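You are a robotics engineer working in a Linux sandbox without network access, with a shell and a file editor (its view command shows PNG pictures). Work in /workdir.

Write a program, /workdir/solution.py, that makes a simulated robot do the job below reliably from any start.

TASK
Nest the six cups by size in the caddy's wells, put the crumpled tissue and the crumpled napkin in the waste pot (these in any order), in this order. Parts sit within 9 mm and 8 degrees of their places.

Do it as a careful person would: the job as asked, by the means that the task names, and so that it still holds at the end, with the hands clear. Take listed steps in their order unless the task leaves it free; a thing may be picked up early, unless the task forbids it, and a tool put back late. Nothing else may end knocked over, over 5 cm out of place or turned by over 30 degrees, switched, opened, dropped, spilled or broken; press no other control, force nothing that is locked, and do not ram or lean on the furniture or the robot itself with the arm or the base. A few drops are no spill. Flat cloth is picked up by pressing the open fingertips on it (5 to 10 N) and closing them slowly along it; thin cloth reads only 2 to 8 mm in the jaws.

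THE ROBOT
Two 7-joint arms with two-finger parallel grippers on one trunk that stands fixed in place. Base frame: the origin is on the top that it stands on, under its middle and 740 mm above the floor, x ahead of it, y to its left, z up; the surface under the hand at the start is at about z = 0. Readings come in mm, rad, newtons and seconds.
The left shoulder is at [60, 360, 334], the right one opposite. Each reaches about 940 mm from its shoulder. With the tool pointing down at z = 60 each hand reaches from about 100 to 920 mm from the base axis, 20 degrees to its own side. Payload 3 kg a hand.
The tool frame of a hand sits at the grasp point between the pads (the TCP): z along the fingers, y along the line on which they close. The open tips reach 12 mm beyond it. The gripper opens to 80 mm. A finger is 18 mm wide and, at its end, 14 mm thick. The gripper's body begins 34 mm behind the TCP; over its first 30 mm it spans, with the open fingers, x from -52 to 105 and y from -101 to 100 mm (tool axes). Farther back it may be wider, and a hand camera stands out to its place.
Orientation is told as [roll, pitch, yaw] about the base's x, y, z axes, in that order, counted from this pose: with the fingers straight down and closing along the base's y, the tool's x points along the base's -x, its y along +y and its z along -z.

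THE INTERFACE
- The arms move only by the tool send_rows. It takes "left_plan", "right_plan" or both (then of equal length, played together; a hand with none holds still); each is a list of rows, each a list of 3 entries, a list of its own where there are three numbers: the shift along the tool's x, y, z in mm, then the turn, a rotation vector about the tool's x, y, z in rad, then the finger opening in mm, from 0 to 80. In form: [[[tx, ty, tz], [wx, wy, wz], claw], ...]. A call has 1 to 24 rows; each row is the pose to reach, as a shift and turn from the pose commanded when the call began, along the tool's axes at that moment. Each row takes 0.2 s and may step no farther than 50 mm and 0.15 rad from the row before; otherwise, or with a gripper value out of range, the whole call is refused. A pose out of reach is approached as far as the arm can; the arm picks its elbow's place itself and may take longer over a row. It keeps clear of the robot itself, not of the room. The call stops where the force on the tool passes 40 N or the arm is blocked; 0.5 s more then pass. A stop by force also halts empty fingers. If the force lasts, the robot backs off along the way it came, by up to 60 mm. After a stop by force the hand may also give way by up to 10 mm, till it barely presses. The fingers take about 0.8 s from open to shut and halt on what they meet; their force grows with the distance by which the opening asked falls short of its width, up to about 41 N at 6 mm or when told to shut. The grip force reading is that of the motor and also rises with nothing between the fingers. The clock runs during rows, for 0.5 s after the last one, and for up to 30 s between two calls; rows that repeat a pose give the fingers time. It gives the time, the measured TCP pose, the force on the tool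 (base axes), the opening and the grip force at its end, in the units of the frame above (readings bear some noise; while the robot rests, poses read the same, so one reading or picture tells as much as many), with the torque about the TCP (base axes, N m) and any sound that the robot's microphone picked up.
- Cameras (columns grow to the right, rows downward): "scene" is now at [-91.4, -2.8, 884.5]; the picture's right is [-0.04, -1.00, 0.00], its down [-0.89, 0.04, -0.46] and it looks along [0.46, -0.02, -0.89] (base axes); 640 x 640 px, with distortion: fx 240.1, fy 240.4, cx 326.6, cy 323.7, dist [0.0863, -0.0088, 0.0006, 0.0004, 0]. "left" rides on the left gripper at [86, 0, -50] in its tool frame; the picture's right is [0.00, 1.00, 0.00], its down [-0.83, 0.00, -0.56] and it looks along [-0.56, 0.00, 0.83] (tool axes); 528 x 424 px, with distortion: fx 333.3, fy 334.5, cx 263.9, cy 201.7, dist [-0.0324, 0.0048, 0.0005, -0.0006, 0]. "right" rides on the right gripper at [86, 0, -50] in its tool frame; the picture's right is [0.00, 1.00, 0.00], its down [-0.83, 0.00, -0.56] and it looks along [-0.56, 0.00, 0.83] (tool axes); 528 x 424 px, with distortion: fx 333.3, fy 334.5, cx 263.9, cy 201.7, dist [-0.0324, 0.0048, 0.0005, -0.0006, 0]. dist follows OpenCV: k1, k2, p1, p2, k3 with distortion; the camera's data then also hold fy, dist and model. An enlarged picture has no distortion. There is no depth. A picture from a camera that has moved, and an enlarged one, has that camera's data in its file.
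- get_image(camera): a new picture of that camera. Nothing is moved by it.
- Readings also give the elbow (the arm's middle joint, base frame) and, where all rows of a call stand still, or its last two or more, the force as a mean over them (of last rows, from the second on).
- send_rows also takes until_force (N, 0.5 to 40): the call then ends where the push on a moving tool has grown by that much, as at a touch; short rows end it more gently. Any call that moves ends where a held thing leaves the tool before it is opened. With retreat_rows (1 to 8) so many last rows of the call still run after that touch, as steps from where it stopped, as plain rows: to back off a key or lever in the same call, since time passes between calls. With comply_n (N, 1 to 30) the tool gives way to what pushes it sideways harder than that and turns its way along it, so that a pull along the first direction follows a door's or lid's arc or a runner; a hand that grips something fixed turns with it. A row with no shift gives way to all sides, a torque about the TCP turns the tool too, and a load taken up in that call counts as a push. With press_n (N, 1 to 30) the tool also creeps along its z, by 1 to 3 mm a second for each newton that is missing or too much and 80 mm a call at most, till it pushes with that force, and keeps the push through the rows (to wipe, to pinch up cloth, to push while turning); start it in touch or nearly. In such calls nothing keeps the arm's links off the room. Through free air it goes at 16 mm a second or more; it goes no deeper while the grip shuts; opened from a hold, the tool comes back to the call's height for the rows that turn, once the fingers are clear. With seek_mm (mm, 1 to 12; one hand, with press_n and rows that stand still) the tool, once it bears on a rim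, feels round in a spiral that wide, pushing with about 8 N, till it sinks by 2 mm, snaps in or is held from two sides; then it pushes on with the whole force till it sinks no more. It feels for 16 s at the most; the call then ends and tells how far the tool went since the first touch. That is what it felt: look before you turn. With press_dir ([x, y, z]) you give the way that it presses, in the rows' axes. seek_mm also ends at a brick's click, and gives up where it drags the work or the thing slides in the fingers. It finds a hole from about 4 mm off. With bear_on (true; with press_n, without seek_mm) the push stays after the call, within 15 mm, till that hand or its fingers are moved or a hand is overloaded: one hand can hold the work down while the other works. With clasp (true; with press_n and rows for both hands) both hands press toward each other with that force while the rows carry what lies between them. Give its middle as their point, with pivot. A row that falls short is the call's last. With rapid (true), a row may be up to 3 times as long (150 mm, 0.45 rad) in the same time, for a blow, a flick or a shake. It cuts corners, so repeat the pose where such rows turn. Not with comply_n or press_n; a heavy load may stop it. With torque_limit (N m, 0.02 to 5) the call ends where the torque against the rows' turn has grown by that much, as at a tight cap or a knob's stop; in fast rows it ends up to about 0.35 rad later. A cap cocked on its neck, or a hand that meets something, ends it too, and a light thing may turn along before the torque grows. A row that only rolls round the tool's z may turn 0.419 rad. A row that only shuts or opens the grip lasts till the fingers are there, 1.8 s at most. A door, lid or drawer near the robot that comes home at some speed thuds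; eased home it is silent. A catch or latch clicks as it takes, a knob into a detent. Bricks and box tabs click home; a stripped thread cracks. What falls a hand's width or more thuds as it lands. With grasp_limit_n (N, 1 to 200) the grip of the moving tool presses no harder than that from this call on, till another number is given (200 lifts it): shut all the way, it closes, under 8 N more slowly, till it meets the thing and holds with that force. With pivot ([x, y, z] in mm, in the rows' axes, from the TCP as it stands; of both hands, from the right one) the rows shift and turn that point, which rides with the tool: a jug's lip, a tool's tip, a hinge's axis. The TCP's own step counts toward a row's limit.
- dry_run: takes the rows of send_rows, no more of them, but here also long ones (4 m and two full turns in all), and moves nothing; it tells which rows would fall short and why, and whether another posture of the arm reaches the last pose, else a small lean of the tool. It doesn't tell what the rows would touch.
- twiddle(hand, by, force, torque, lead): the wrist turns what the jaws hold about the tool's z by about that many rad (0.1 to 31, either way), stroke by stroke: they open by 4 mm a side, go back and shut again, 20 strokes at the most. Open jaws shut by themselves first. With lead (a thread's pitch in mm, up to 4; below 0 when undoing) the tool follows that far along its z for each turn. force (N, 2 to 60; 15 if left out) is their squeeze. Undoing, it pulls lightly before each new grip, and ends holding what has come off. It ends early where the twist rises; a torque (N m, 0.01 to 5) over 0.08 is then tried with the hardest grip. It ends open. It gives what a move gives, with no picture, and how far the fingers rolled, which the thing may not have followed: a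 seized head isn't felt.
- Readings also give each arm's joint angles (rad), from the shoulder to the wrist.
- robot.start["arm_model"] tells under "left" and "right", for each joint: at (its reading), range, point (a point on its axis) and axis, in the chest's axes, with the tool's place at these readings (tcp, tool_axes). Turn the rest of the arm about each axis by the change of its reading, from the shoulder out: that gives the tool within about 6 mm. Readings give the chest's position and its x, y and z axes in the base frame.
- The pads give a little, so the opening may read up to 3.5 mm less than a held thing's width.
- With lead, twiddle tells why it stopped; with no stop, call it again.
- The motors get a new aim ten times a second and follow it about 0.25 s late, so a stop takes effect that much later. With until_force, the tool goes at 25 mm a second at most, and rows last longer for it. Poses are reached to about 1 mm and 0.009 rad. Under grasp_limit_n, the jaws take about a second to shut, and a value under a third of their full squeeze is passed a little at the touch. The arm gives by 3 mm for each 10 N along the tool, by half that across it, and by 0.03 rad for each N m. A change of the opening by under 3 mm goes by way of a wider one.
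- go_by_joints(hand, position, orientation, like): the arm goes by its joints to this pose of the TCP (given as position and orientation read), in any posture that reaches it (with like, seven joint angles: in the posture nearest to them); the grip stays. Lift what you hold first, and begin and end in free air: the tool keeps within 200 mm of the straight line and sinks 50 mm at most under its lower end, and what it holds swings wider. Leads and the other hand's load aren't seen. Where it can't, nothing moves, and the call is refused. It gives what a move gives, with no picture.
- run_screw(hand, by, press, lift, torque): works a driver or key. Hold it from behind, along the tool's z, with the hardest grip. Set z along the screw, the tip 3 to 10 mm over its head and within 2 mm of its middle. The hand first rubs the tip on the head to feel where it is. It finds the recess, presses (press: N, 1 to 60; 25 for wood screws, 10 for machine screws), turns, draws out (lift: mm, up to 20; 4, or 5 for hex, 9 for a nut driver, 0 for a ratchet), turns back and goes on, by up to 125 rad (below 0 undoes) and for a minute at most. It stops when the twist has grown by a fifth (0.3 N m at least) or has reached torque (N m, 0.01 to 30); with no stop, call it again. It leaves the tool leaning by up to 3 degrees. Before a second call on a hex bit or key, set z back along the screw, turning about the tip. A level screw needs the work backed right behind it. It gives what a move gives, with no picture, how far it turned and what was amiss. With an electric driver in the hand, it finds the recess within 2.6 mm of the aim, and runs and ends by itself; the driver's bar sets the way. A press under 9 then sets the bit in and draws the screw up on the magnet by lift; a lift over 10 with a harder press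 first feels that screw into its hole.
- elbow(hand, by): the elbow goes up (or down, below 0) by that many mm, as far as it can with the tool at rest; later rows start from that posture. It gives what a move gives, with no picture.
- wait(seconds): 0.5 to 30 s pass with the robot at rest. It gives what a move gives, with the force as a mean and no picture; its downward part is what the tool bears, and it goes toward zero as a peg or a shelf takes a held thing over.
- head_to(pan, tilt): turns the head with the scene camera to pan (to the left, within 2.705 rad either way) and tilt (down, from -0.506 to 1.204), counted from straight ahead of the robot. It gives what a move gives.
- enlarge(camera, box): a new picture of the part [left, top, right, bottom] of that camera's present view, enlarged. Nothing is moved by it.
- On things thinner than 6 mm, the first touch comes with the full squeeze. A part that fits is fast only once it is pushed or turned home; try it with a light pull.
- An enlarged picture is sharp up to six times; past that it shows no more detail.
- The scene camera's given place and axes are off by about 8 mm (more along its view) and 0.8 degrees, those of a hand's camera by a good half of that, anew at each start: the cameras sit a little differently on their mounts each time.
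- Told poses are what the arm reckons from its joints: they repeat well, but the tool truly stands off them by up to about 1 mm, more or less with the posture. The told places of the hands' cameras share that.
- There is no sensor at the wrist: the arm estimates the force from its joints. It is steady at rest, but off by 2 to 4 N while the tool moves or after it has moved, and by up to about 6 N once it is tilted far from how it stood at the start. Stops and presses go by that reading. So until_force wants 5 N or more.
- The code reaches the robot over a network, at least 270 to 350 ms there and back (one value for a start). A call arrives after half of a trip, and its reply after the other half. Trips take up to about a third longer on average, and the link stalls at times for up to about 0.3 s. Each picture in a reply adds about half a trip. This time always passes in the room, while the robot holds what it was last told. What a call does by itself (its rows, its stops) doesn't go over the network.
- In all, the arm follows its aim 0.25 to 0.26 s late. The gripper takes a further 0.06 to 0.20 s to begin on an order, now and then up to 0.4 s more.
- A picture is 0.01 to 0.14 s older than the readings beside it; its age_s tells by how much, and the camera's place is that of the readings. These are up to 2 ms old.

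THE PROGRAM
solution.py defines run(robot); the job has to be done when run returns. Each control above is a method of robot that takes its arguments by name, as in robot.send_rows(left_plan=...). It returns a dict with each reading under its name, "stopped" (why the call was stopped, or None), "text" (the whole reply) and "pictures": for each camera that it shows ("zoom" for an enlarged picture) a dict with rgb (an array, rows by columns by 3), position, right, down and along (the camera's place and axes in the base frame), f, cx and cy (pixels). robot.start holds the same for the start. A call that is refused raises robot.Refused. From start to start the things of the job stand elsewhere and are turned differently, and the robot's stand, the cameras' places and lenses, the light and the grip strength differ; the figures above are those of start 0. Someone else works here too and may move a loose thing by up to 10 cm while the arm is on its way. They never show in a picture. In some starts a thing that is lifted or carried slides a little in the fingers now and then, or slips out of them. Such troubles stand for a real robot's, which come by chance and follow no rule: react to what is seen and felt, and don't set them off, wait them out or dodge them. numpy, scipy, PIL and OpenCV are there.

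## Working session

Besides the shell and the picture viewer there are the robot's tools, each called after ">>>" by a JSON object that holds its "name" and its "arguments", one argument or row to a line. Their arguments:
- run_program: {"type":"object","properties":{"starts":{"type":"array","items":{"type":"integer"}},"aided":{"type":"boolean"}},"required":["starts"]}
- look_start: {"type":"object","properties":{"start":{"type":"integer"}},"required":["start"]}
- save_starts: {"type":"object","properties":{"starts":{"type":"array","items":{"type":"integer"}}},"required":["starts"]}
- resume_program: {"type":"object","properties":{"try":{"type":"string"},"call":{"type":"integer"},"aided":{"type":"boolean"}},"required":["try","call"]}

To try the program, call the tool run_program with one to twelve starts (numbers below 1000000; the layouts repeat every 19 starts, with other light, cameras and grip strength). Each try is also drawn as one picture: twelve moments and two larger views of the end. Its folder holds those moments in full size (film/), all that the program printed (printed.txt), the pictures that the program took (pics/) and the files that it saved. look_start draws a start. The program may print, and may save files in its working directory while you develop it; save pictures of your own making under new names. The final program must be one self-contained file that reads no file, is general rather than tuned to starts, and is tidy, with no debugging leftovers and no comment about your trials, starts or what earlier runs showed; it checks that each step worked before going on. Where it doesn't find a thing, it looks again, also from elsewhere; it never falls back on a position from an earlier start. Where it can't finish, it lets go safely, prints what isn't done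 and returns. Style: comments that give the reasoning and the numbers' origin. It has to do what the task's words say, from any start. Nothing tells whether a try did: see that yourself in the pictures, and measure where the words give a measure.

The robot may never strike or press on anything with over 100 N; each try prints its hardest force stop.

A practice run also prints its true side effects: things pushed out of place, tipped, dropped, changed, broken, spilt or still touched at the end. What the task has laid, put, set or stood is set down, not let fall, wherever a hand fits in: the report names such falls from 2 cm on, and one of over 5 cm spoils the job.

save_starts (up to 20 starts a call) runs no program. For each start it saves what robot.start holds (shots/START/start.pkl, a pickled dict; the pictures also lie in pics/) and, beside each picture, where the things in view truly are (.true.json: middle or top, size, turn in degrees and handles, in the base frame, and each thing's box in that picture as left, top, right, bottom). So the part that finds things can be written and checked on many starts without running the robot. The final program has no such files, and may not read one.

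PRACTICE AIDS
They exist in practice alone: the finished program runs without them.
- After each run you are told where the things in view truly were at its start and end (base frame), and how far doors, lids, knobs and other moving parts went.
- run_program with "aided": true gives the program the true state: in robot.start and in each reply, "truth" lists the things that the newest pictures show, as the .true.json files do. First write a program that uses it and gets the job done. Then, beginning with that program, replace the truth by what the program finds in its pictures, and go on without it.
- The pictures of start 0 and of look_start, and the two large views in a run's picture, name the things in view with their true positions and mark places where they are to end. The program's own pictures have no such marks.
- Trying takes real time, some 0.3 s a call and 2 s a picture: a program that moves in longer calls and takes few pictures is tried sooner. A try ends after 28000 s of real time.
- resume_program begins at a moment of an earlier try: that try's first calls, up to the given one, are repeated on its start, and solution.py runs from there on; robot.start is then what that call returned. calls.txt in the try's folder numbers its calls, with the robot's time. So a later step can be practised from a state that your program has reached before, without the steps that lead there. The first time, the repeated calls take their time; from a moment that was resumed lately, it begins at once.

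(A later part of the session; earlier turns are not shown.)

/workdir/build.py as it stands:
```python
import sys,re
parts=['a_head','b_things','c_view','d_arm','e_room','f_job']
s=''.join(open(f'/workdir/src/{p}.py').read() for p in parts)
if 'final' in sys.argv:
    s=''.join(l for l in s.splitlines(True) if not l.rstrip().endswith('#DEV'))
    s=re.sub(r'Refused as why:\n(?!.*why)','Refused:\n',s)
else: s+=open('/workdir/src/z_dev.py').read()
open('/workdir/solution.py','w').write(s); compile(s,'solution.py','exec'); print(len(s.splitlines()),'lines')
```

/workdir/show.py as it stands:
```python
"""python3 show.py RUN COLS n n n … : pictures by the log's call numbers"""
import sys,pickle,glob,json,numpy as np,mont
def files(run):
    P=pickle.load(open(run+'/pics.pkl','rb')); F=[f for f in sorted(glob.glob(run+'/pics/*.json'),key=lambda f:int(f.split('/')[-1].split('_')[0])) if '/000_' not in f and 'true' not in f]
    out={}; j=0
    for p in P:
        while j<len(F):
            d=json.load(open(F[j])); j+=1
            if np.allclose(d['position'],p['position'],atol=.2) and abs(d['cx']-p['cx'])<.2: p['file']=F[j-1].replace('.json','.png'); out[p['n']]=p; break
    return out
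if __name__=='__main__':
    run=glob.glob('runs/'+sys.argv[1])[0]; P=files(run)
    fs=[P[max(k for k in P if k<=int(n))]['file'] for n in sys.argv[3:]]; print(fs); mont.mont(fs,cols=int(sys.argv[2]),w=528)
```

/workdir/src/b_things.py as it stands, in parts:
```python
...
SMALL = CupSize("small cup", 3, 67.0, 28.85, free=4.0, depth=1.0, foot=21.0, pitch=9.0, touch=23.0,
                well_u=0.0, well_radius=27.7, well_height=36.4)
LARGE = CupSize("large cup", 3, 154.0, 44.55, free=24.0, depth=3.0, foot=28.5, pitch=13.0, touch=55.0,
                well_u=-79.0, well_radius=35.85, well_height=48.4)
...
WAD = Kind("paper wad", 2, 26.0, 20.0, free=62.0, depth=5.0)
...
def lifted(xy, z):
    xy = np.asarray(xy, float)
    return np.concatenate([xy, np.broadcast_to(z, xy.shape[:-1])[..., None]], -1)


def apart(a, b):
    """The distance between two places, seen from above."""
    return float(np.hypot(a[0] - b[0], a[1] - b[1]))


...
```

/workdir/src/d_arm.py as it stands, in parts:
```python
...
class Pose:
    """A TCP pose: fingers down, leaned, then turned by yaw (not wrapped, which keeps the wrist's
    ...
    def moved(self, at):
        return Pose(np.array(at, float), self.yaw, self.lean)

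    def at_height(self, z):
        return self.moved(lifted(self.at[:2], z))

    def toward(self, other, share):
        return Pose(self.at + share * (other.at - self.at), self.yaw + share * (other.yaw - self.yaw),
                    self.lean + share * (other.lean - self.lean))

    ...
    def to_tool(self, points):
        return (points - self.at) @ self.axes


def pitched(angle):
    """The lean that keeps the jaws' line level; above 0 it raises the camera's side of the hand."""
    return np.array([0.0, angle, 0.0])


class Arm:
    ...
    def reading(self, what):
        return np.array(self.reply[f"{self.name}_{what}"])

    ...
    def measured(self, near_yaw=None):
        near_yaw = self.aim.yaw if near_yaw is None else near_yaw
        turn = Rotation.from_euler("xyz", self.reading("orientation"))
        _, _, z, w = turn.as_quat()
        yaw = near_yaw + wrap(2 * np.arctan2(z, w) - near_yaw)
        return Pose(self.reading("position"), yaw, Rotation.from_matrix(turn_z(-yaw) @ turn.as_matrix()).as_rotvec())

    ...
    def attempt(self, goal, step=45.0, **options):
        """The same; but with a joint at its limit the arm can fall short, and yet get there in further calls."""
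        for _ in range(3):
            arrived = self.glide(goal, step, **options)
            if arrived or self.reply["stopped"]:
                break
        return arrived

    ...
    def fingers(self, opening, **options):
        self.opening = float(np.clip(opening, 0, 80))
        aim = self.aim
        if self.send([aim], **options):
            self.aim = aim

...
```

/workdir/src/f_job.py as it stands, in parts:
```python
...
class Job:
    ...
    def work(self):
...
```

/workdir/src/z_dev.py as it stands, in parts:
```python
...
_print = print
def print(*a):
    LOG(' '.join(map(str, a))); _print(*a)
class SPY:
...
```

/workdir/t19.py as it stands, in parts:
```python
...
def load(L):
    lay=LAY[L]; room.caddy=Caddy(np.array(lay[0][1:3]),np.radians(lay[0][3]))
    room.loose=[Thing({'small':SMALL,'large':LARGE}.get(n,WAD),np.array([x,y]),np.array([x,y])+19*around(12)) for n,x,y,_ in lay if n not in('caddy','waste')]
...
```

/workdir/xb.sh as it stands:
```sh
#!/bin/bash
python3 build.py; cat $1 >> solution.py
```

>>> {"name": "resume_program", "arguments": {
  "try": "036_start202",
  "call": 357,
  "aided": true
}}

```text
start 202: the program ran to its end; ended at 640 s after 19 calls; force stops 0; side effects: wad was dropped, not set down; picture: runs/037_start202/film.png
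truly, at the start (base frame, mm): cup caddy middle [260.0, -37.0, 35.0], turned 42.0 degrees; small used cup middle [182.0, -237.0, 34.0], turned 68.0 degrees; small used cup middle [600.0, 14.0, 34.0], turned 149.0 degrees; small used cup middle [478.0, 11.0, 34.0], turned -113.0 degrees; large used cup middle [195.0, 250.0, 78.0], turned 151.0 degrees; large used cup middle [346.0, 179.0, 78.0], turned -163.0 degrees; large used cup middle [364.0, -316.0, 78.0], turned 149.0 degrees; crumpled tissue middle [232.0, -329.0, 14.0], turned -153.0 degrees; waste pot top [319.0, 18.0, 14.0], turned 42.0 degrees; crumpled napkin middle [426.0, 335.0, 12.0], turned -103.0 degrees
truly, at the end (base frame, mm): cup caddy middle [334.0, -70.0, 35.0], turned 37.0 degrees; small used cup middle [334.0, -71.0, 70.0], turned 104.0 degrees; small used cup middle [334.0, -71.0, 59.0], turned 148.0 degrees; small used cup middle [334.0, -71.0, 48.0], turned -118.0 degrees; large used cup middle [271.0, -117.0, 122.0], turned -164.0 degrees; large used cup middle [271.0, -117.0, 92.0], turned 132.0 degrees; large used cup middle [271.0, -117.0, 106.0], turned 149.0 degrees; crumpled tissue middle [333.0, -70.0, 58.0], turned -160.0 degrees; waste pot top [398.0, -21.0, 14.0], turned 37.0 degrees; crumpled napkin middle [406.0, -16.0, 26.0], turned -140.0 degrees
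grip 614.1 [ 234.3 -328.    20.6] gap 40.8 12.4 None [-2.5  0.6  6.3]
60 616.3 [ 233.7 -327.4   60.4] gap 40.8 11.6 None [-2.2 -0.1  6.3]
250 619.5 [ 233.7 -326.7  250.6] gap 40.8 12.5 None [-2.2  0.2  6.5]
0.25 621.8 [ 273.2 -251.5  250.1] gap 40.8 12.0 None [-2.5  0.5  6.7]
0.5 624.7 [ 313.4 -176.4  250.5] gap 39.7 12.7 None [-2.1  0.6  7.3]
0.75 627.3 [ 350.9 -102.3  249.7] gap 28.4 0.1 stopped in row 5 (right hand): the held thing left the tool; the commanded pose is now the measured one [-68.1  37.2 179.1]
1 629.7 [392.3 -24.8 250. ] gap 0.0 18.8 None [ 13.9  -0.5 205.5]
0.5 632.4 [ 312.4 -176.5  250. ] gap 0.0 18.7 None [-119.8  100.5  155.5]
0 635.1 [ 233.4 -326.9  251. ] gap 0.0 18.6 None [-134.4  273.5  142.6]
1 638.9 [391.6 -24.8 249.7] gap 0.0 19.2 None [ 12.2   0.6 205.1]
```

```bash
cd /workdir; cat > x6.py <<'E'


def run(robot):
    robot = SPY(robot)
    arm = Arm(robot, "right"); arm.opening = 0.0
    def tell(tag):
        t = [(o['centre']) for o in (robot.get_image(camera="right").get('truth') or []) if 'tissue' in o['name']]
        _print(tag, arm.reply['time_s'], arm.reading("position"), 'gap', arm.gap, arm.reading("finger_force"), (arm.reply.get('stopped') or '')[:60], t and arm.measured().to_tool(np.array(t[0])).round(1))
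    tell('grip')
    arm.attempt(arm.aim.at_height(250), step=30.0); tell('250')
    start = arm.aim
    arm.attempt(Pose(start.at, 0.3, pitched(0.45)), step=35.0); tell('turned')
    arm.attempt(Pose(start.at, 0.66, pitched(0.35)), step=35.0); tell('turned')
    arm.attempt(start, step=35.0); tell('back')
    for x in (300, 370, 440, 510, 580, 450, 300):
        arm.attempt(start.moved([x, -350, 250]), step=35.0); tell(x)
E
./xb.sh x6.py
```

```text
1468 lines
```

>>> {"name": "resume_program", "arguments": {
  "try": "036_start202",
  "call": 357,
  "aided": true
}}

```text
start 202: the program ran to its end; ended at 644 s after 23 calls; force stops 0; side effects: wad is still touched; picture: runs/038_start202/film.png
truly, at the start (base frame, mm): cup caddy middle [260.0, -37.0, 35.0], turned 42.0 degrees; small used cup middle [182.0, -237.0, 34.0], turned 68.0 degrees; small used cup middle [600.0, 14.0, 34.0], turned 149.0 degrees; small used cup middle [478.0, 11.0, 34.0], turned -113.0 degrees; large used cup middle [195.0, 250.0, 78.0], turned 151.0 degrees; large used cup middle [346.0, 179.0, 78.0], turned -163.0 degrees; large used cup middle [364.0, -316.0, 78.0], turned 149.0 degrees; crumpled tissue middle [232.0, -329.0, 14.0], turned -153.0 degrees; waste pot top [319.0, 18.0, 14.0], turned 42.0 degrees; crumpled napkin middle [426.0, 335.0, 12.0], turned -103.0 degrees
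truly, at the end (base frame, mm): cup caddy middle [334.0, -70.0, 35.0], turned 37.0 degrees; small used cup middle [334.0, -71.0, 70.0], turned 103.0 degrees; small used cup middle [334.0, -71.0, 48.0], turned -118.0 degrees; large used cup middle [271.0, -117.0, 122.0], turned -164.0 degrees; large used cup middle [271.0, -117.0, 92.0], turned 132.0 degrees; large used cup middle [271.0, -117.0, 106.0], turned 149.0 degrees; crumpled tissue middle [298.0, -349.0, 243.0], turned -140.0 degrees; waste pot top [398.0, -21.0, 14.0], turned 37.0 degrees; crumpled napkin middle [406.0, -16.0, 26.0], turned -140.0 degrees
grip 614.1 [ 234.3 -328.    20.6] gap 40.8 12.4  [-2.5  0.6  6.3]
250 617.5 [ 233.2 -326.9  250.6] gap 39.7 13.1  [-2.5  0.5  6.2]
turned 620.5 [ 233.2 -327.4  250.6] gap 39.7 13.0  [-2.4  0.8  7.3]
turned 623.1 [ 233.5 -326.9  250.3] gap 39.7 12.5  [-2.1  0.2  7. ]
back 626.7 [ 233.4 -327.2  250.4] gap 39.7 12.4  [-2.2  0.8  6.2]
300 629.0 [ 300.1 -350.2  250.1] gap 39.7 12.2  [-2.1  0.6  7.2]
370 631.1 [ 370.4 -349.9  249.5] gap 39.7 12.8  [-2.4  0.5  6.3]
440 633.3 [ 440.2 -349.5  249.8] gap 39.7 12.4  [-2.5 -0.1  7.7]
510 635.5 [ 510.  -350.8  249.9] gap 39.7 12.5  [-2.1  0.3  6.9]
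580 637.9 [ 580.2 -349.8  249.7] gap 39.7 13.0  [-1.9  0.2  6.8]
450 640.5 [ 449.9 -350.   250.1] gap 39.7 12.8  [-2.3  0.4  7.1]
300 643.5 [ 299.5 -350.1  249.6] gap 39.7 12.5  [-2.3  0.7  6.4]
```

```bash
cd /workdir; cat > x6.py <<'E'


def run(robot):
    robot = SPY(robot)
    arm = Arm(robot, "right"); arm.opening = 0.0
    def tell(tag):
        t = [(o['centre']) for o in (robot.get_image(camera="right").get('truth') or []) if 'tissue' in o['name']]
        _print(tag, arm.reply['time_s'], arm.reading("position"), 'gap', arm.gap, arm.reading("finger_force"), arm.reading("force"), (arm.reply.get('stopped') or '')[:60], t and arm.measured().to_tool(np.array(t[0])).round(1))
    arm.attempt(arm.aim.at_height(250), step=30.0); tell('250')
    arm.attempt(Pose(np.array([470, -300, 250.]), 0.66, pitched(0.3)), step=35.0); tell('out')
    for at in ((470, -200), (470, -120), (470, -40), (430, -30), (392, -25), (351, -102), (313, -176)):
        arm.attempt(arm.aim.moved([*at, 250]), step=35.0); tell(at)
E
./xb.sh x6.py
```

```text
1468 lines
```

>>> {"name": "resume_program", "arguments": {
  "try": "036_start202",
  "call": 357,
  "aided": true
}}

```text
start 202: the program ran to its end; ended at 638 s after 18 calls; force stops 0; side effects: wad is still touched; picture: runs/039_start202/film.png
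truly, at the start (base frame, mm): cup caddy middle [260.0, -37.0, 35.0], turned 42.0 degrees; small used cup middle [182.0, -237.0, 34.0], turned 68.0 degrees; small used cup middle [600.0, 14.0, 34.0], turned 149.0 degrees; small used cup middle [478.0, 11.0, 34.0], turned -113.0 degrees; large used cup middle [195.0, 250.0, 78.0], turned 151.0 degrees; large used cup middle [346.0, 179.0, 78.0], turned -163.0 degrees; large used cup middle [364.0, -316.0, 78.0], turned 149.0 degrees; crumpled tissue middle [232.0, -329.0, 14.0], turned -153.0 degrees; waste pot top [319.0, 18.0, 14.0], turned 42.0 degrees; crumpled napkin middle [426.0, 335.0, 12.0], turned -103.0 degrees
truly, at the end (base frame, mm): cup caddy middle [334.0, -70.0, 35.0], turned 37.0 degrees; small used cup middle [334.0, -71.0, 70.0], turned 103.0 degrees; small used cup middle [334.0, -71.0, 59.0], turned 148.0 degrees; small used cup middle [334.0, -71.0, 48.0], turned -118.0 degrees; large used cup middle [271.0, -117.0, 122.0], turned -164.0 degrees; large used cup middle [271.0, -117.0, 92.0], turned 132.0 degrees; large used cup middle [271.0, -117.0, 106.0], turned 149.0 degrees; crumpled tissue middle [313.0, -176.0, 243.0], turned -99.0 degrees; waste pot top [398.0, -21.0, 14.0], turned 37.0 degrees; crumpled napkin middle [406.0, -16.0, 26.0], turned -140.0 degrees
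250 617.0 [ 233.  -327.2  250.7] gap 40.8 11.7 [-2.5  1.9  0.6]  [-2.9 -0.   6.1]
out 620.7 [ 469.9 -300.   250.7] gap 40.8 11.6 [-2.4  3.   1.4]  [-2.4 -0.1  7.3]
(470, -200) 623.3 [ 469.6 -200.2  249.8] gap 40.8 12.0 [-1.7  1.3  2.2]  [-2.4 -0.1  6.4]
(470, -120) 625.5 [ 470.2 -120.2  249.3] gap 40.8 11.9 [-1.9 -1.5  0.2]  [-2.1  0.3  7. ]
(470, -40) 627.9 [470.1 -40.  249.9] gap 40.8 11.7 [-1.4  0.6  1.5]  [-2.5  0.9  6.4]
(430, -30) 630.2 [429.8 -30.  249.7] gap 40.8 12.3 [-0.4  1.9  1. ]  [-2.1 -0.1  6.4]
(392, -25) 632.3 [391.8 -25.4 249.8] gap 40.8 12.4 [-0.1  2.8  0.9]  [-2.4  0.2  6.4]
(351, -102) 634.7 [ 351.2 -101.8  250.4] gap 40.8 11.9 [-1.1  2.8  0.8]  [-2.5  0.7  7. ]
(313, -176) 637.0 [ 313.3 -176.1  250.5] gap 40.8 12.9 [-1.1  4.1  0.6]  [-2.   0.2  7.2]
```

```bash
cd /workdir; cat > x6.py <<'E'


def run(robot):
    robot = SPY(robot)
    arm = Arm(robot, "right"); arm.opening = 0.0
    def tell(tag):
        t = [(o['centre']) for o in (robot.get_image(camera="right").get('truth') or []) if 'tissue' in o['name']]
        _print(tag, arm.reply['time_s'], arm.reading("position"), 'gap', arm.gap, arm.reading("finger_force"), arm.reading("joint angles").round(2), (arm.reply.get('stopped') or '')[:60], t and arm.measured().to_tool(np.array(t[0])).round(1))
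    arm.attempt(arm.aim.at_height(250), step=30.0); tell('250')
    goal = Pose(np.array([391.7, -25.2, 250.]), 0.66, pitched(0.3)); start = arm.aim
    for s in (.2, .4, .5, .55, .6, .65, .7, .75, .85, 1):
        arm.attempt(start.toward(goal, s), step=15.0); tell(s)
E
./xb.sh x6.py
```

```text
1468 lines
```

>>> {"name": "resume_program", "arguments": {
  "try": "036_start202",
  "call": 357,
  "aided": true
}}

```text
start 202: the program ran to its end; ended at 641 s after 22 calls; force stops 0; side effects: wad is still touched; picture: runs/040_start202/film.png
truly, at the start (base frame, mm): cup caddy middle [260.0, -37.0, 35.0], turned 42.0 degrees; small used cup middle [182.0, -237.0, 34.0], turned 68.0 degrees; small used cup middle [600.0, 14.0, 34.0], turned 149.0 degrees; small used cup middle [478.0, 11.0, 34.0], turned -113.0 degrees; large used cup middle [195.0, 250.0, 78.0], turned 151.0 degrees; large used cup middle [346.0, 179.0, 78.0], turned -163.0 degrees; large used cup middle [364.0, -316.0, 78.0], turned 149.0 degrees; crumpled tissue middle [232.0, -329.0, 14.0], turned -153.0 degrees; waste pot top [319.0, 18.0, 14.0], turned 42.0 degrees; crumpled napkin middle [426.0, 335.0, 12.0], turned -103.0 degrees
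truly, at the end (base frame, mm): cup caddy middle [334.0, -70.0, 35.0], turned 37.0 degrees; small used cup middle [334.0, -71.0, 70.0], turned 103.0 degrees; small used cup middle [334.0, -71.0, 48.0], turned -118.0 degrees; large used cup middle [271.0, -117.0, 122.0], turned -164.0 degrees; large used cup middle [271.0, -117.0, 92.0], turned 132.0 degrees; large used cup middle [271.0, -117.0, 106.0], turned 149.0 degrees; crumpled tissue middle [391.0, -25.0, 243.0], turned -98.0 degrees; waste pot top [398.0, -21.0, 14.0], turned 37.0 degrees; crumpled napkin middle [406.0, -16.0, 26.0], turned -140.0 degrees
250 617.0 [ 233.  -327.2  250.7] gap 40.8 11.7 [-0.68 -0.92  0.71  2.88  0.48  1.7  -0.21]  [-2.9 -0.   6.1]
0.2 619.7 [ 264.9 -266.9  250.7] gap 40.8 11.6 [-0.58 -0.86  0.84  2.78  0.57  1.64 -0.19]  [-2.6  0.8  6.3]
0.4 622.5 [ 297.5 -205.9  250.3] gap 40.8 12.0 [-0.56 -0.75  0.98  2.65  0.6   1.56 -0.18]  [-2.   0.1  7.2]
0.5 624.8 [ 312.2 -176.6  249.8] gap 40.8 12.4 [-0.57 -0.7   1.06  2.58  0.6   1.52 -0.19]  [-2.7 -0.3  6.2]
0.55 626.9 [ 320.1 -161.3  249.9] gap 40.8 13.0 [-0.58 -0.67  1.1   2.54  0.59  1.49 -0.19]  [-2.9  0.3  6.3]
0.6 629.0 [ 328.7 -146.5  249.6] gap 40.8 12.3 [-0.61 -0.65  1.14  2.5   0.59  1.47 -0.2 ]  [-2.2  0.7  6.2]
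0.65 631.1 [ 336.3 -131.3  250.7] gap 40.8 12.0 [-0.62 -0.62  1.18  2.47  0.58  1.44 -0.2 ]  [-2.5  0.4  6.2]
0.7 633.3 [ 345.  -115.4  250.8] gap 40.8 11.9 [-0.65 -0.58  1.23  2.42  0.56  1.42 -0.19]  [-1.9  0.8  6.6]
0.75 635.5 [ 352.3 -100.6  249.8] gap 40.8 12.2 [-0.68 -0.57  1.29  2.39  0.56  1.4  -0.21]  [-2.1 -0.2  6.5]
0.85 637.9 [368.3 -70.7 250.1] gap 40.8 12.0 [-0.76 -0.52  1.4   2.31  0.52  1.36 -0.22]  [-2.  -0.1  6.8]
1 640.5 [391.6 -25.5 250.1] gap 40.8 11.8 [-0.93 -0.49  1.61  2.17  0.49  1.32 -0.27]  [-2.7  0.2  6.6]
```

```bash
cd /workdir; for d in runs/035_* runs/036_*; do echo -n "$d: "; grep "hold slid" $d/log.txt | awk '{printf "%s ", $5}'; echo -n " | "; grep "wad gap\|pot gap" $d/log.txt | awk '{printf "%s ", $5}'; echo; done
```

```text
runs/035_start101: 0.0 -0.5 -0.5 1.5 -0.5 0.5 -1.0 0.5 0.5 0.0 1.0 0.0 0.5 -0.5 1.0 -2.5 1.0 0.0  | 36.4 36.1 32.4 32.2 
runs/035_start102: -0.5 0.0 -0.5 -0.5 0.5 0.0 0.5 1.0 1.0 0.0 0.5 0.0 0.5 0.5 -0.5 None 0.0 0.0 0.0  | 33.8 32.5 32.0 32.0 
runs/035_start103: -0.5 -0.5 -0.5 0.0 0.0 0.5 0.5 -0.5 0.0 -0.5 -1.0 -0.5 0.0 0.5 0.0 None 0.5 1.0 0.5  | 37.5 37.5 32.7 32.7 
runs/035_start105: 0.0 0.0 0.0 -0.5 -0.5 0.0 0.0 0.0 -0.5 0.0 0.0 -0.5 0.5 0.5 1.0 -1.5 -1.5 -2.0  | 33.8 33.0 40.3 40.0 
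runs/035_start108: 0.0 0.5 -0.5 -0.5 -0.5 -2.0 0.5 0.5 1.0 0.5 0.0 0.5 -1.0 5.5 0.0 0.0 0.0 0.0  | 32.4 32.4 39.6 39.6 
runs/035_start130: 0.5 0.0 0.0 0.0 0.5 -0.5 None 0.5 0.0 -0.5 0.0 0.5 0.0 0.0 0.0 1.0 -4.0 0.0 None  | 34.0 34.0 38.9 38.9 
runs/036_start106: 0.0 0.5 1.0 0.5 1.5 1.0 0.5 0.0 0.5 0.5 -1.5 -0.5 0.0 -0.5 -0.5 0.0 -1.0 0.0  | 32.6 32.6 33.9 33.8 
runs/036_start110: 0.0 -0.5 1.5 0.0 0.0 0.0 0.5 0.5 0.5 -0.5 -1.0 -0.5 -0.5 -2.0 0.5 1.0 1.5 -3.0  | 35.6 35.6 38.6 38.4 
runs/036_start113: 0.0 0.0 0.0 -0.5 0.0 0.5 0.0 1.5 1.0 0.5 0.0 0.0 -0.5 -0.5 -0.5 0.0 -1.0 -1.5  | 35.3 34.3 32.3 32.3 
runs/036_start119: 0.0 0.5 0.0 0.5 0.0 0.0 None -0.5 -0.5 -0.5 0.5 1.0 0.5 0.0 -0.5 -1.0 0.0 0.0 0.0  | 32.7 32.7 38.0 37.7 
runs/036_start200: 0.0 -0.5 0.0 0.0 -0.5 -0.5 -0.5 0.0 -1.0 0.5 0.0 0.0 0.0 -0.5 -0.5 0.5 0.5 -1.0  | 34.4 32.2 40.3 40.3 
runs/036_start201: 0.0 0.0 0.0 0.5 -0.5 0.0 0.0 0.5 0.5 0.0 0.0 -0.5 1.0 -1.0 0.0 -1.0 -1.5 -1.5  | 32.6 32.6 38.0 37.3 
runs/036_start202: 0.0 0.5 0.5 0.0 0.5 1.0 0.0 0.5 None 0.0 -0.5 0.0 0.5 -0.5 -1.5 -0.5 -1.0 -1.5 None 0.0 -0.5 1.0  | 33.2 33.2 40.8 
runs/036_start203: 0.0 0.5 0.5 -0.5 -0.5 -0.5 -0.5 -0.5 0.0 0.0 0.0 0.0 -1.0 0.0 2.0 0.0 0.0 0.0  | 32.5 32.5 38.5 38.5 
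runs/036_start204: 0.0 -0.5 -0.5 0.0 0.5 0.5 None 0.0 1.5 0.5 0.0 -0.5 -0.5 0.5 1.0 0.0 0.5 1.0 -0.5  | 32.8 32.7 32.6 32.5 
runs/036_start205: 0.5 0.0 0.0 0.5 0.0 0.0 -0.5 0.0 0.0 0.0 0.5 -0.5 -2.0 -4.0 2.5 -0.5 -1.0 -1.0 -2.5 -0.5 -4.0  | 34.4 34.4 38.9 38.9 
runs/036_start206: -0.5 -1.0 -0.5 0.0 -0.5 -0.5 None 0.0 0.5 0.5 -0.5 0.5 0.0 0.0 -0.5 -0.5 -1.0 0.5 0.5  | 35.3 35.3 38.8 38.8 
runs/036_start207: -0.5 -0.5 0.5 0.0 -0.5 0.0 0.0 -1.5 -1.0 1.0 0.0 0.5 -1.0 0.0 0.5 None -1.0 0.0 -0.5  | 35.5 35.5 33.1 32.9 
```

```bash
cd /workdir; cat > x7.py <<'E'


def run(robot):
    robot = SPY(robot)
    robot.start = {**robot.start, 'pictures': {'scene': robot.get_image(camera='scene')['pictures']['scene']}}
    job = Job(robot); arm = job.arms[1]; arm.opening = 0.0
    job.mounts = _pk.loads(MOUNTS); job.calibrate = lambda: None
    job.room.done.update({SMALL: 3, LARGE: 3, WAD: 1})
    arm.attempt(arm.aim.at_height(250), step=30.0)
    arm.attempt(Pose(np.array([420, -230, 250.]), 0.66, pitched(0.3)), step=35.0)
    arm.fingers(62.0)
    job.work()
E
python3 - <<'E'
s=open('/workdir/x7.py').read()
open('/workdir/x7b.py','w').write('\nMOUNTS=%r\n'%open('/workdir/runs/036_start202/mounts.pkl','rb').read()+s)
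E
./xb.sh x7b.py
```

```text
1468 lines
```

>>> {"name": "resume_program", "arguments": {
  "try": "036_start202",
  "call": 357,
  "aided": true
}}

```text
start 202: the program ran to its end; ended at 1723 s after 588 calls; force stops 0; side effects: wad was dropped, not set down; picture: runs/041_start202/film.png
truly, at the start (base frame, mm): cup caddy middle [260.0, -37.0, 35.0], turned 42.0 degrees; small used cup middle [182.0, -237.0, 34.0], turned 68.0 degrees; small used cup middle [600.0, 14.0, 34.0], turned 149.0 degrees; small used cup middle [478.0, 11.0, 34.0], turned -113.0 degrees; large used cup middle [195.0, 250.0, 78.0], turned 151.0 degrees; large used cup middle [346.0, 179.0, 78.0], turned -163.0 degrees; large used cup middle [364.0, -316.0, 78.0], turned 149.0 degrees; crumpled tissue middle [232.0, -329.0, 14.0], turned -153.0 degrees; waste pot top [319.0, 18.0, 14.0], turned 42.0 degrees; crumpled napkin middle [426.0, 335.0, 12.0], turned -103.0 degrees
truly, at the end (base frame, mm): cup caddy middle [334.0, -70.0, 35.0], turned 37.0 degrees; small used cup middle [334.0, -71.0, 70.0], turned 103.0 degrees; small used cup middle [334.0, -71.0, 59.0], turned 148.0 degrees; small used cup middle [334.0, -71.0, 48.0], turned -118.0 degrees; large used cup middle [271.0, -117.0, 122.0], turned -164.0 degrees; large used cup middle [271.0, -117.0, 92.0], turned 132.0 degrees; large used cup middle [271.0, -117.0, 106.0], turned 149.0 degrees; crumpled tissue middle [785.0, -153.0, 13.0], turned -77.0 degrees; waste pot top [398.0, -21.0, 14.0], turned 37.0 degrees; crumpled napkin middle [406.0, -16.0, 26.0], turned -140.0 degrees
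Setback: no further paper wad is to be seen.
Setback: no further paper wad is to be seen.
Setback: no further paper wad is to be seen.
Setback: no further paper wad is to be seen.
Setback: no further paper wad is to be seen.
Setback: no further paper wad is to be seen.
Setback: no further paper wad is to be seen.
Not done: only 1 of the 2 paper wads are in the caddy.
The job could not be finished and checked.
```

```bash
cd /workdir; sed -n 262,300p src/c_view.py; python3 - <<'E'
import json,glob
for f in sorted(glob.glob('/workdir/shots/0/pics/*scene*.true.json')+glob.glob('/workdir/shots/0/*scene*.true.json'))[:1]:
    for o in json.load(open(f)): 
        if 'crump' in str(o): print(o)
E
python3 show.py 041_start202 2 8 9
```

```text
    the table and the napkin is as brown as wood, but only they have crisp edges: the table's shades are soft."""
    crispness = 0
    for channel, weight in ((view.light, 1.0), (view.warm, 0.5)):
        top = view.sample(cv2.GaussianBlur(channel, (0, 0), 0.8), lifted(cells, WAD.height / 2))
        top = cv2.GaussianBlur(top, (5, 5), 0.8)
        crispness = crispness + weight * np.hypot(*np.gradient(top - cv2.GaussianBlur(top, (9, 9), 2.5)))
    seen = np.isfinite(crispness)
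    least = max(0.008, 3.5 * np.median(crispness[seen]) if seen.any() else 0.0)   # well over the grain
    small, wide = (cv2.getStructuringElement(cv2.MORPH_ELLIPSE, (mm, mm)) for mm in (7, 15))
    for share in (1.0, 0.8):
        marked = np.uint8(np.nan_to_num(crispness) > share * least)
        solid = binary_fill_holes(cv2.morphologyEx(marked, cv2.MORPH_CLOSE, small))
        yield cv2.morphologyEx(np.uint8(solid), cv2.MORPH_OPEN, wide)   # sheds lines and specks


def find_wads(view, low, high):
    """Compact, creased patches of a wad's size: 35 by 41 mm, and up to 14 more with blur and slant."""
    cells = grid(low - 40, high + 40, 1.0)
    wads = []
    for patches in creased(view, cells):
        for line in cv2.findContours(patches, cv2.RETR_EXTERNAL, cv2.CHAIN_APPROX_NONE)[0]:
            outline = cells[line[:, 0, 1], line[:, 0, 0]]
            at, widths = (outline.min(0) + outline.max(0)) / 2, np.ptp(outline @ around(24).T, axis=0)
            if (widths.min() > 27 and widths.max() < 64 and cv2.contourArea(line) > 0.62 * widths.min() * widths.max()
                    and all(apart(at, wad.at) > 25 for wad in wads)):
                wads.append(Thing(WAD, at, outline))
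    return [wad for wad in wads if (TABLE[0] < wad.at).all() and (wad.at < TABLE[1]).all()]


def find_again(view, thing):
    """A thing that is still about where it was, else None. Less evidence has to do than for finding it:
    near the hand a rim is shaded and partly hidden, and a wad's shadow may join its patch."""
    kind = thing.kind
    if kind is WAD:
        for wad in find_wads(view, thing.at - 70, thing.at + 70):
            if apart(wad.at, thing.at) < 15:
                return wad
        cells = grid(thing.at - 110, thing.at + 110, 1.0)
        core = next(creased(view, cells))[np.linalg.norm(cells - thing.at, axis=-1) < 13]
['runs/041_start202/pics/406_scene.png', 'runs/041_start202/pics/414_zoom.png']
```

View /workdir/m.png

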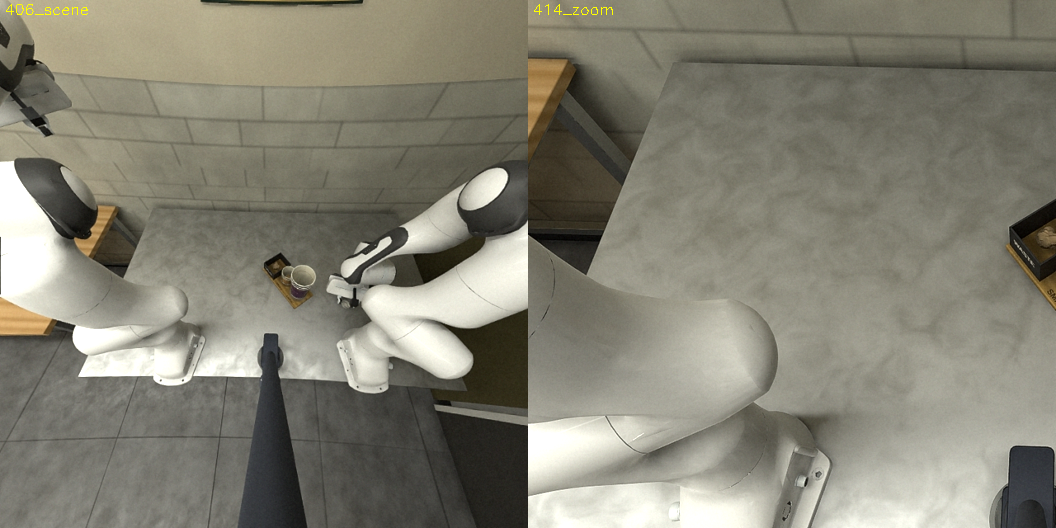

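```bash
cd /workdir; cat > x8.py <<'E'


def run(robot):
    arm = Arm(robot, "right"); rng = np.random.default_rng(1)
    def where():
        for cam in ("right", "scene"):
            t = [o for o in (robot.get_image(camera=cam).get('truth') or []) if 'tissue' in o['name']]
            if t: return np.array(t[0]['centre'])
    home = np.array([470., -330.]); at = np.array(AT)
    out = []
    for i in range(60):
        force = (15, 6, 30)[i % 3]
        yaw, lean = (rng.uniform(-0.9, 1.6), rng.choice([0, .3, .6])) if i else (-0.26, 0.6)
        if lean > .5 and i: yaw = rng.uniform(-.6, .9)
        arm.opening = 62.0
        pick = Pose(lifted(at[:2], 21.0), yaw, pitched(lean))
        arm.attempt(pick.at_height(250 if i == 0 else 90)); arm.attempt(pick.at_height(60))
        at = where(); pick = pick.moved(lifted(at[:2] + rng.normal(0, 1.5, 2), 21.0))
        arm.attempt(pick.at_height(60)); arm.attempt(pick, step=20)
        arm.fingers(0.0, grasp_limit_n=force); g0 = arm.gap
        arm.attempt(pick.at_height(40), step=20); gaps = [arm.gap]
        for k, (dx, dy) in enumerate(((60, 60), (-30, -90), (90, 0), (-30, -90), (0, 0))):
            if not arm.holding or arm.gap < 20: break
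            arm.attempt(Pose(lifted(home + (dx, dy), 40.), (k % 2) * .7, pitched(.3 * (k % 2))), step=35); gaps.append(arm.gap)
        _print(i, 'F', force, 'yaw %.2f lean %.1f' % (yaw, lean), g0, gaps, 'LOST' if gaps[-1] < 20 or arm.reply['stopped'] else '', arm.reading("finger_force"))
        arm.attempt(arm.aim.at_height(21), step=20); arm.fingers(62.0); arm.attempt(arm.aim.at_height(110))
        at = where()
        if at is None or apart(at, home) > 170: _print('gone', at); break
E
(echo; echo "AT=[232,-329]"; cat x8.py) > x8b.py; ./xb.sh x8b.py; grep -n "plan right paper" runs/036_start20[236]/log.txt runs/036_start113/log.txt| cut -c1-120
```

```text
1468 lines
runs/036_start202/log.txt:222: 595.0 #347 plan right paper wad at [ 231. -326.] cost 17.0 pick yaw -0.26 lean 0.60 room 
runs/036_start202/log.txt:225: 602.6 #351 plan right paper wad at [ 232. -329.] cost 14.5 pick yaw -0.26 lean 0.60 room 
runs/036_start202/log.txt:233: 620.0 #361 plan right paper wad at [ 234. -328.] cost 10.5 pick yaw 0.50 lean 0.35 room 1
runs/036_start202/log.txt:245: 687.5 #395 plan right paper wad at [ 290. -408.] cost 8.7 pick yaw -0.52 lean 0.45 room 3
runs/036_start202/log.txt:382:1428.1 #770 plan right paper wad at [ 291. -408.] cost 8.1 pick yaw -1.05 lean 0.45 room 3
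runs/036_start203/log.txt:156: 511.7 #264 plan right paper wad at [ 299. -294.] cost 12.9 pick yaw 0.00 lean 0.45 room 3
runs/036_start203/log.txt:159: 517.1 #268 plan right paper wad at [ 301. -295.] cost 12.6 pick yaw 0.26 lean 0.45 room 3
runs/036_start203/log.txt:163: 536.9 #278 plan right paper wad at [ 301. -295.] cost 7.0 pick yaw 1.71 lean -0.20 room 1
runs/036_start206/log.txt:202: 514.3 #303 plan right paper wad at [276. 322.] cost 10.4 pick yaw 0.00 lean 0.30 room 43 
runs/036_start206/log.txt:204: 522.4 #307 plan right paper wad at [278. 326.] cost 10.8 pick yaw -0.52 lean 0.30 room 43
runs/036_start206/log.txt:208: 544.4 #318 plan right paper wad at [278. 324.] cost 7.0 pick yaw 0.48 lean 0.20 room 124 
runs/036_start206/log.txt:214: 572.1 #335 plan right paper wad at [ 344. -319.] cost 10.7 pick yaw -0.26 lean 0.45 room 
runs/036_start206/log.txt:216: 579.3 #338 plan right paper wad at [ 341. -316.] cost 12.1 pick yaw -0.26 lean 0.45 room 
runs/036_start206/log.txt:220: 595.6 #348 plan right paper wad at [ 342. -317.] cost 6.0 pick yaw 0.48 lean 0.30 room 12
```

>>> {"name": "resume_program", "arguments": {
  "try": "036_start202",
  "call": 345,
  "aided": true
}}

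```text
start 202: the program ran to its end; ended at 1277 s after 371 calls; force stops 0; side effects: none; picture: runs/042_start202/film.png
truly, at the start (base frame, mm): cup caddy middle [260.0, -37.0, 35.0], turned 42.0 degrees; small used cup middle [182.0, -237.0, 34.0], turned 68.0 degrees; small used cup middle [600.0, 14.0, 34.0], turned 149.0 degrees; small used cup middle [478.0, 11.0, 34.0], turned -113.0 degrees; large used cup middle [195.0, 250.0, 78.0], turned 151.0 degrees; large used cup middle [346.0, 179.0, 78.0], turned -163.0 degrees; large used cup middle [364.0, -316.0, 78.0], turned 149.0 degrees; crumpled tissue middle [232.0, -329.0, 14.0], turned -153.0 degrees; waste pot top [319.0, 18.0, 14.0], turned 42.0 degrees; crumpled napkin middle [426.0, 335.0, 12.0], turned -103.0 degrees
truly, at the end (base frame, mm): cup caddy middle [334.0, -70.0, 35.0], turned 37.0 degrees; small used cup middle [334.0, -71.0, 70.0], turned 103.0 degrees; small used cup middle [334.0, -71.0, 59.0], turned 148.0 degrees; small used cup middle [334.0, -71.0, 48.0], turned -118.0 degrees; large used cup middle [271.0, -117.0, 122.0], turned -164.0 degrees; large used cup middle [271.0, -117.0, 92.0], turned 132.0 degrees; large used cup middle [271.0, -117.0, 106.0], turned 149.0 degrees; crumpled tissue middle [734.0, -275.0, 14.0], turned 165.0 degrees; waste pot top [398.0, -21.0, 14.0], turned 37.0 degrees; crumpled napkin middle [406.0, -16.0, 26.0], turned -140.0 degrees
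0 F 15 yaw -0.26 lean 0.6 40.8 [40.8, 40.8, 29.2, 0.0] LOST 5.5
1 F 6 yaw -0.13 lean 0.6 38.6 [38.6, 38.6, 38.6, 38.6, 38.6, 38.6]  9.1
2 F 30 yaw 0.22 lean 0.6 39.4 [39.4, 39.4, 38.9, 38.9, 38.9, 38.9]  23.3
3 F 15 yaw 0.58 lean 0.6 40.2 [40.2, 40.2, 40.2, 40.2, 40.2, 40.2]  11.9
4 F 6 yaw -0.56 lean 0.0 40.0 [40.0, 40.0, 40.0, 40.0, 40.0, 39.2]  5.4
5 F 30 yaw -0.24 lean 0.0 38.6 [38.6, 38.6, 38.6, 38.6, 38.6, 38.6]  26.3
6 F 15 yaw 0.84 lean 0.6 40.0 [40.0, 40.0, 40.0, 40.0, 40.0, 40.0]  11.9
7 F 6 yaw 0.85 lean 0.6 32.9 [32.9, 32.9, 32.9, 32.7, 32.7, 32.7]  4.1
8 F 30 yaw 0.66 lean 0.0 31.9 [31.9, 31.9, 31.3, 31.3, 31.3, 31.1]  26.2
9 F 15 yaw 1.39 lean 0.3 39.4 [39.4, 39.4, 39.4, 39.4, 39.4, 39.4]  12.9
10 F 6 yaw -0.74 lean 0.0 38.9 [38.9, 38.9, 38.9, 38.9, 38.9, 38.9]  5.2
11 F 30 yaw 0.66 lean 0.6 38.9 [38.9, 38.9, 38.1, 38.1, 38.1, 38.1]  23.4
12 F 15 yaw 0.98 lean 0.0 40.8 [40.8, 40.8, 40.8, 40.8, 30.5, 0.0] LOST 0.0
13 F 6 yaw -0.31 lean 0.6 41.0 [41.0, 41.0, 41.0, 41.0, 41.0, 41.0]  5.9
14 F 30 yaw 0.68 lean 0.6 32.1 [32.1, 32.1, 32.1, 30.0, 30.0, 28.1]  25.0
15 F 15 yaw 0.28 lean 0.3 34.3 [34.3, 34.3, 32.7, 32.7, 32.7, 31.3]  13.0
16 F 6 yaw 0.90 lean 0.0 40.0 [40.0, 34.0, 0.0] LOST 22.8
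17 F 30 yaw 0.61 lean 0.6 40.5 [40.5, 40.5, 40.5, 40.5, 40.5, 40.5]  26.1
18 F 15 yaw 0.31 lean 0.3 0.8 [0.8] LOST 0.0
19 F 6 yaw 0.41 lean 0.6 34.6 [34.6, 23.8, 0.0] LOST 0.1
20 F 30 yaw 1.31 lean 0.0 31.3 [31.3, 30.8, 30.8, 30.8, 30.8, 30.8]  23.3
21 F 15 yaw 0.65 lean 0.6 38.6 [38.6, 38.6, 38.6, 38.6, 38.6, 38.6]  12.3
22 F 6 yaw -0.49 lean 0.0 32.1 [32.1, 32.1, 32.1, 32.1, 32.1, 32.1]  5.4
23 F 30 yaw -0.01 lean 0.6 30.5 [30.5, 30.0, 28.6, 28.6, 28.6, 3.2] LOST 0.1
gone [ 734. -275.   14.]
```

```bash
cd /workdir; sed -n 259,266p runs/036_start203/calls.txt; sed -i 's/range(60)/range(36)/; s/if i else (-0.26, 0.6)/if i else (0.26, 0.45)/' x8.py; (echo; echo "AT=[302,-294]"; cat x8.py) > x8b.py; ./xb.sh x8b.py
```

```text
259 511.7 s go_by_joints
260 512.1 s dry_run
261 512.5 s dry_run
262 512.8 s dry_run
263 513.1 s dry_run
264 513.5 s dry_run
265 517.1 s send_rows
266 517.5 s get_image
1468 lines
```

>>> {"name": "resume_program", "arguments": {
  "try": "036_start203",
  "call": 262,
  "aided": true
}}

```text
start 203: the program ran to its end; ended at 1586 s after 568 calls; force stops 0; side effects: none; picture: runs/043_start203/film.png
truly, at the start (base frame, mm): cup caddy middle [269.0, 72.0, 35.0], turned -82.0 degrees; small used cup middle [296.0, -134.0, 34.0], turned -157.0 degrees; small used cup middle [582.0, 77.0, 34.0], turned -138.0 degrees; small used cup middle [467.0, -5.0, 34.0], turned -154.0 degrees; large used cup middle [217.0, 298.0, 78.0], turned -127.0 degrees; large used cup middle [517.0, 225.0, 78.0], turned 176.0 degrees; large used cup middle [506.0, -152.0, 78.0], turned -30.0 degrees; crumpled tissue middle [302.0, -294.0, 14.0], turned 112.0 degrees; waste pot top [280.0, -8.0, 14.0], turned -82.0 degrees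; crumpled napkin middle [387.0, 411.0, 12.0], turned -141.0 degrees
truly, at the end (base frame, mm): cup caddy middle [269.0, 72.0, 35.0], turned -82.0 degrees; small used cup middle [269.0, 72.0, 70.0], turned -157.0 degrees; small used cup middle [269.0, 72.0, 48.0], turned -140.0 degrees; small used cup middle [269.0, 72.0, 59.0], turned -162.0 degrees; large used cup middle [258.0, 151.0, 120.0], turned -143.0 degrees; large used cup middle [258.0, 151.0, 105.0], turned 131.0 degrees; large used cup middle [258.0, 151.0, 92.0], turned -30.0 degrees; crumpled tissue middle [486.0, -332.0, 11.0], turned -68.0 degrees; waste pot top [280.0, -8.0, 14.0], turned -82.0 degrees; crumpled napkin middle [281.0, -9.0, 26.0], turned 107.0 degrees
.2 [39.2, 39.2, 39.2, 38.8, 38.8, 38.8]  2.7
2 F 30 yaw 0.22 lean 0.6 39.2 [39.2, 39.2, 39.2, 39.2, 39.2, 39.2]  27.7
3 F 15 yaw 0.58 lean 0.6 40.2 [40.2, 40.2, 40.2, 28.7, 0.0] LOST 17.1
4 F 6 yaw -0.56 lean 0.0 38.8 [38.8, 38.8, 38.8, 38.8, 38.8, 38.1]  5.2
5 F 30 yaw -0.24 lean 0.0 34.6 [34.6, 34.6, 33.6, 33.6, 33.6, 33.2]  22.9
6 F 15 yaw 0.84 lean 0.6 39.5 [39.5, 39.5, 39.5, 39.5, 37.4, 37.4]  12.1
7 F 6 yaw 0.85 lean 0.6 41.3 [41.3, 41.3, 41.3, 41.3, 41.3, 41.3]  4.0
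8 F 30 yaw 0.66 lean 0.0 32.2 [32.2, 32.2, 32.2, 32.2, 32.2, 32.2]  27.0
9 F 15 yaw 1.39 lean 0.3 38.5 [38.5, 38.5, 38.5, 38.5, 38.5, 38.5]  12.4
10 F 6 yaw -0.74 lean 0.0 36.4 [36.4, 36.4, 36.4, 36.4, 36.4, 25.2] LOST 0.0
11 F 30 yaw 0.66 lean 0.6 31.8 [31.8, 31.8, 31.8, 31.8, 31.8, 31.8]  26.0
12 F 15 yaw 0.98 lean 0.0 40.2 [40.2, 40.2, 40.2, 40.2, 40.2, 40.2]  12.8
13 F 6 yaw -0.31 lean 0.6 29.0 [29.0, 29.0, 29.0, 29.0, 29.0, 29.0]  6.0
14 F 30 yaw 0.68 lean 0.6 31.1 [31.1, 31.1, 30.4, 30.4, 30.4, 30.4]  23.6
15 F 15 yaw 0.28 lean 0.3 31.5 [31.5, 30.8, 30.8, 30.8, 30.8, 30.8]  12.7
16 F 6 yaw 0.90 lean 0.0 40.9 [40.9, 40.9, 40.9, 40.9, 40.9, 40.9]  4.0
17 F 30 yaw 0.61 lean 0.6 39.2 [39.2, 39.2, 39.2, 39.2, 39.2, 39.2]  26.3
18 F 15 yaw 0.31 lean 0.3 38.8 [38.8, 38.8, 38.8, 38.8, 38.8, 38.8]  13.0
19 F 6 yaw 0.41 lean 0.6 40.2 [40.2, 40.2, 40.2, 40.2, 40.2, 40.2]  5.3
20 F 30 yaw 1.31 lean 0.0 32.5 [32.2, 32.2, 32.2, 32.2, 32.2, 32.2]  26.3
21 F 15 yaw 0.65 lean 0.6 40.2 [40.2, 40.2, 40.2, 40.2, 29.4, 0.0] LOST 14.0
22 F 6 yaw -0.49 lean 0.0 31.8 [31.8, 31.8, 31.8, 31.8, 31.8, 31.8]  4.2
23 F 30 yaw -0.01 lean 0.6 30.8 [30.8, 30.8, 30.8, 30.8, 30.8, 30.8]  28.6
24 F 15 yaw 0.15 lean 0.0 31.5 [31.5, 31.5, 31.5, 31.5, 31.5, 31.5]  12.3
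25 F 6 yaw 0.05 lean 0.0 32.5 [32.5, 32.5, 32.5, 32.5, 32.5, 32.5]  5.3
26 F 30 yaw 0.35 lean 0.6 0.0 [0.0] LOST 0.0
27 F 15 yaw 0.89 lean 0.6 31.1 [31.1, 31.1, 19.2] LOST 0.2
28 F 6 yaw -0.72 lean 0.0 31.5 [31.5, 31.5, 31.5, 31.1, 31.1, 31.1]  6.0
29 F 30 yaw -0.04 lean 0.6 31.5 [31.5, 31.5, 31.5, 31.5, 31.5, 31.5]  26.3
30 F 15 yaw 0.24 lean 0.0 31.1 [31.1, 31.1, 31.1, 31.1, 31.1, 31.1]  13.7
31 F 6 yaw 0.92 lean 0.3 40.9 [40.9, 40.9, 40.9, 40.9, 40.9, 40.9]  5.6
32 F 30 yaw -0.63 lean 0.3 31.1 [31.1, 31.1, 28.3, 28.0, 28.0, 27.6]  25.3
33 F 15 yaw 0.27 lean 0.6 31.5 [31.5, 31.5, 31.5, 28.7, 28.7, 28.7]  12.1
34 F 6 yaw 1.08 lean 0.0 40.6 [40.6, 40.6, 40.6, 40.6, 40.6, 40.6]  4.8
35 F 30 yaw 0.15 lean 0.6 39.5 [39.5, 39.5, 39.5, 39.5, 39.5, 39.5]  28.5
```

```bash
cd /workdir; cat > x8.py <<'E'


def run(robot):
    arm = Arm(robot, "right"); rng = np.random.default_rng(SEED)
    def where():
        for cam in ("right", "scene"):
            t = [o for o in (robot.get_image(camera=cam).get('truth') or []) if NAME in o['name']]
            if t: return np.array(t[0]['centre'])
    home = np.array([470., -330.]); at = np.array(AT)
    out = []
    for i in range(N):
        force = FS[i % len(FS)]
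        yaw, lean = (rng.uniform(-0.9, 1.6), rng.choice([0, .3, .6])) if i else (0.26, 0.45)
        if lean > .5 and i: yaw = rng.uniform(-.6, .9)
        arm.opening = 62.0
        pick = Pose(lifted(at[:2], Z), yaw, pitched(lean))
        if i == 0: arm.attempt(pick.at_height(250))
        pick = pick.moved(lifted(at[:2] + rng.normal(0, 1.5, 2), Z))
        arm.attempt(pick.at_height(60)); arm.attempt(pick, step=20)
        arm.fingers(0.0, grasp_limit_n=force); g0 = arm.gap
        arm.attempt(pick.at_height(40), step=20); gaps = [arm.gap]
        for k, (dx, dy) in enumerate(((60, 60), (-30, -90), (90, 0), (-30, -90), (0, 0))):
            if not arm.holding or arm.gap < 20: break
            arm.attempt(Pose(lifted(home + (dx, dy), 40.), (k % 2) * .7, pitched(.3 * (k % 2))), step=35); gaps.append(arm.gap)
        lost = gaps[-1] < 20 or arm.reply['stopped']
        out.append('%s%d/%.0f%s' % ('L' if lost else '', force, g0, '%+.0f' % (gaps[-1] - g0) if not lost and g0 - gaps[-1] > .5 else ''))
        arm.attempt(arm.aim.at_height(Z + 1), step=20); arm.fingers(62.0); arm.attempt(arm.aim.at_height(110))
        at = where()
        if at is None or apart(at, home) > 190: _print('gone', at); break
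    _print(' '.join(out))
E
(echo; echo "AT=[302,-294]; Z=16.5; FS=(15,6,30); N=60; SEED=1; NAME='tissue'"; cat x8.py) > x8b.py; ./xb.sh x8b.py
```

```text
1468 lines
```

>>> {"name": "resume_program", "arguments": {
  "try": "036_start203",
  "call": 262,
  "aided": true
}}

```text
start 203: the program ran to its end; ended at 2217 s after 771 calls; force stops 0; side effects: none; picture: runs/044_start203/film.png
truly, at the start (base frame, mm): cup caddy middle [269.0, 72.0, 35.0], turned -82.0 degrees; small used cup middle [296.0, -134.0, 34.0], turned -157.0 degrees; small used cup middle [582.0, 77.0, 34.0], turned -138.0 degrees; small used cup middle [467.0, -5.0, 34.0], turned -154.0 degrees; large used cup middle [217.0, 298.0, 78.0], turned -127.0 degrees; large used cup middle [517.0, 225.0, 78.0], turned 176.0 degrees; large used cup middle [506.0, -152.0, 78.0], turned -30.0 degrees; crumpled tissue middle [302.0, -294.0, 14.0], turned 112.0 degrees; waste pot top [280.0, -8.0, 14.0], turned -82.0 degrees; crumpled napkin middle [387.0, 411.0, 12.0], turned -141.0 degrees
truly, at the end (base frame, mm): cup caddy middle [269.0, 72.0, 35.0], turned -82.0 degrees; small used cup middle [269.0, 72.0, 70.0], turned -157.0 degrees; small used cup middle [269.0, 72.0, 48.0], turned -140.0 degrees; large used cup middle [258.0, 151.0, 120.0], turned -143.0 degrees; large used cup middle [258.0, 151.0, 105.0], turned 131.0 degrees; large used cup middle [258.0, 151.0, 92.0], turned -30.0 degrees; crumpled tissue middle [480.0, -297.0, 14.0], turned 33.0 degrees; waste pot top [280.0, -8.0, 14.0], turned -82.0 degrees; crumpled napkin middle [281.0, -9.0, 26.0], turned 107.0 degrees
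15/39 6/40 30/39 15/40 6/39 30/40 15/40 6/39 30/35-4 15/40 6/39 30/39 15/41-2 6/41 30/32 15/34-2 6/40 30/39-1 15/40 6/41 30/32 15/39 6/35 30/35 15/40 6/40 30/38 15/41 6/40-1 30/39-1 15/40 6/41 30/40 15/41 6/34 30/35 15/33 6/35 30/33 15/40 6/40-1 30/38 15/33 6/39 30/32 15/34 6/41 30/33 15/34-1 6/35 30/33 15/40 6/40 30/38 L15/41 L6/0 30/39 15/40 6/39 L30/0
```

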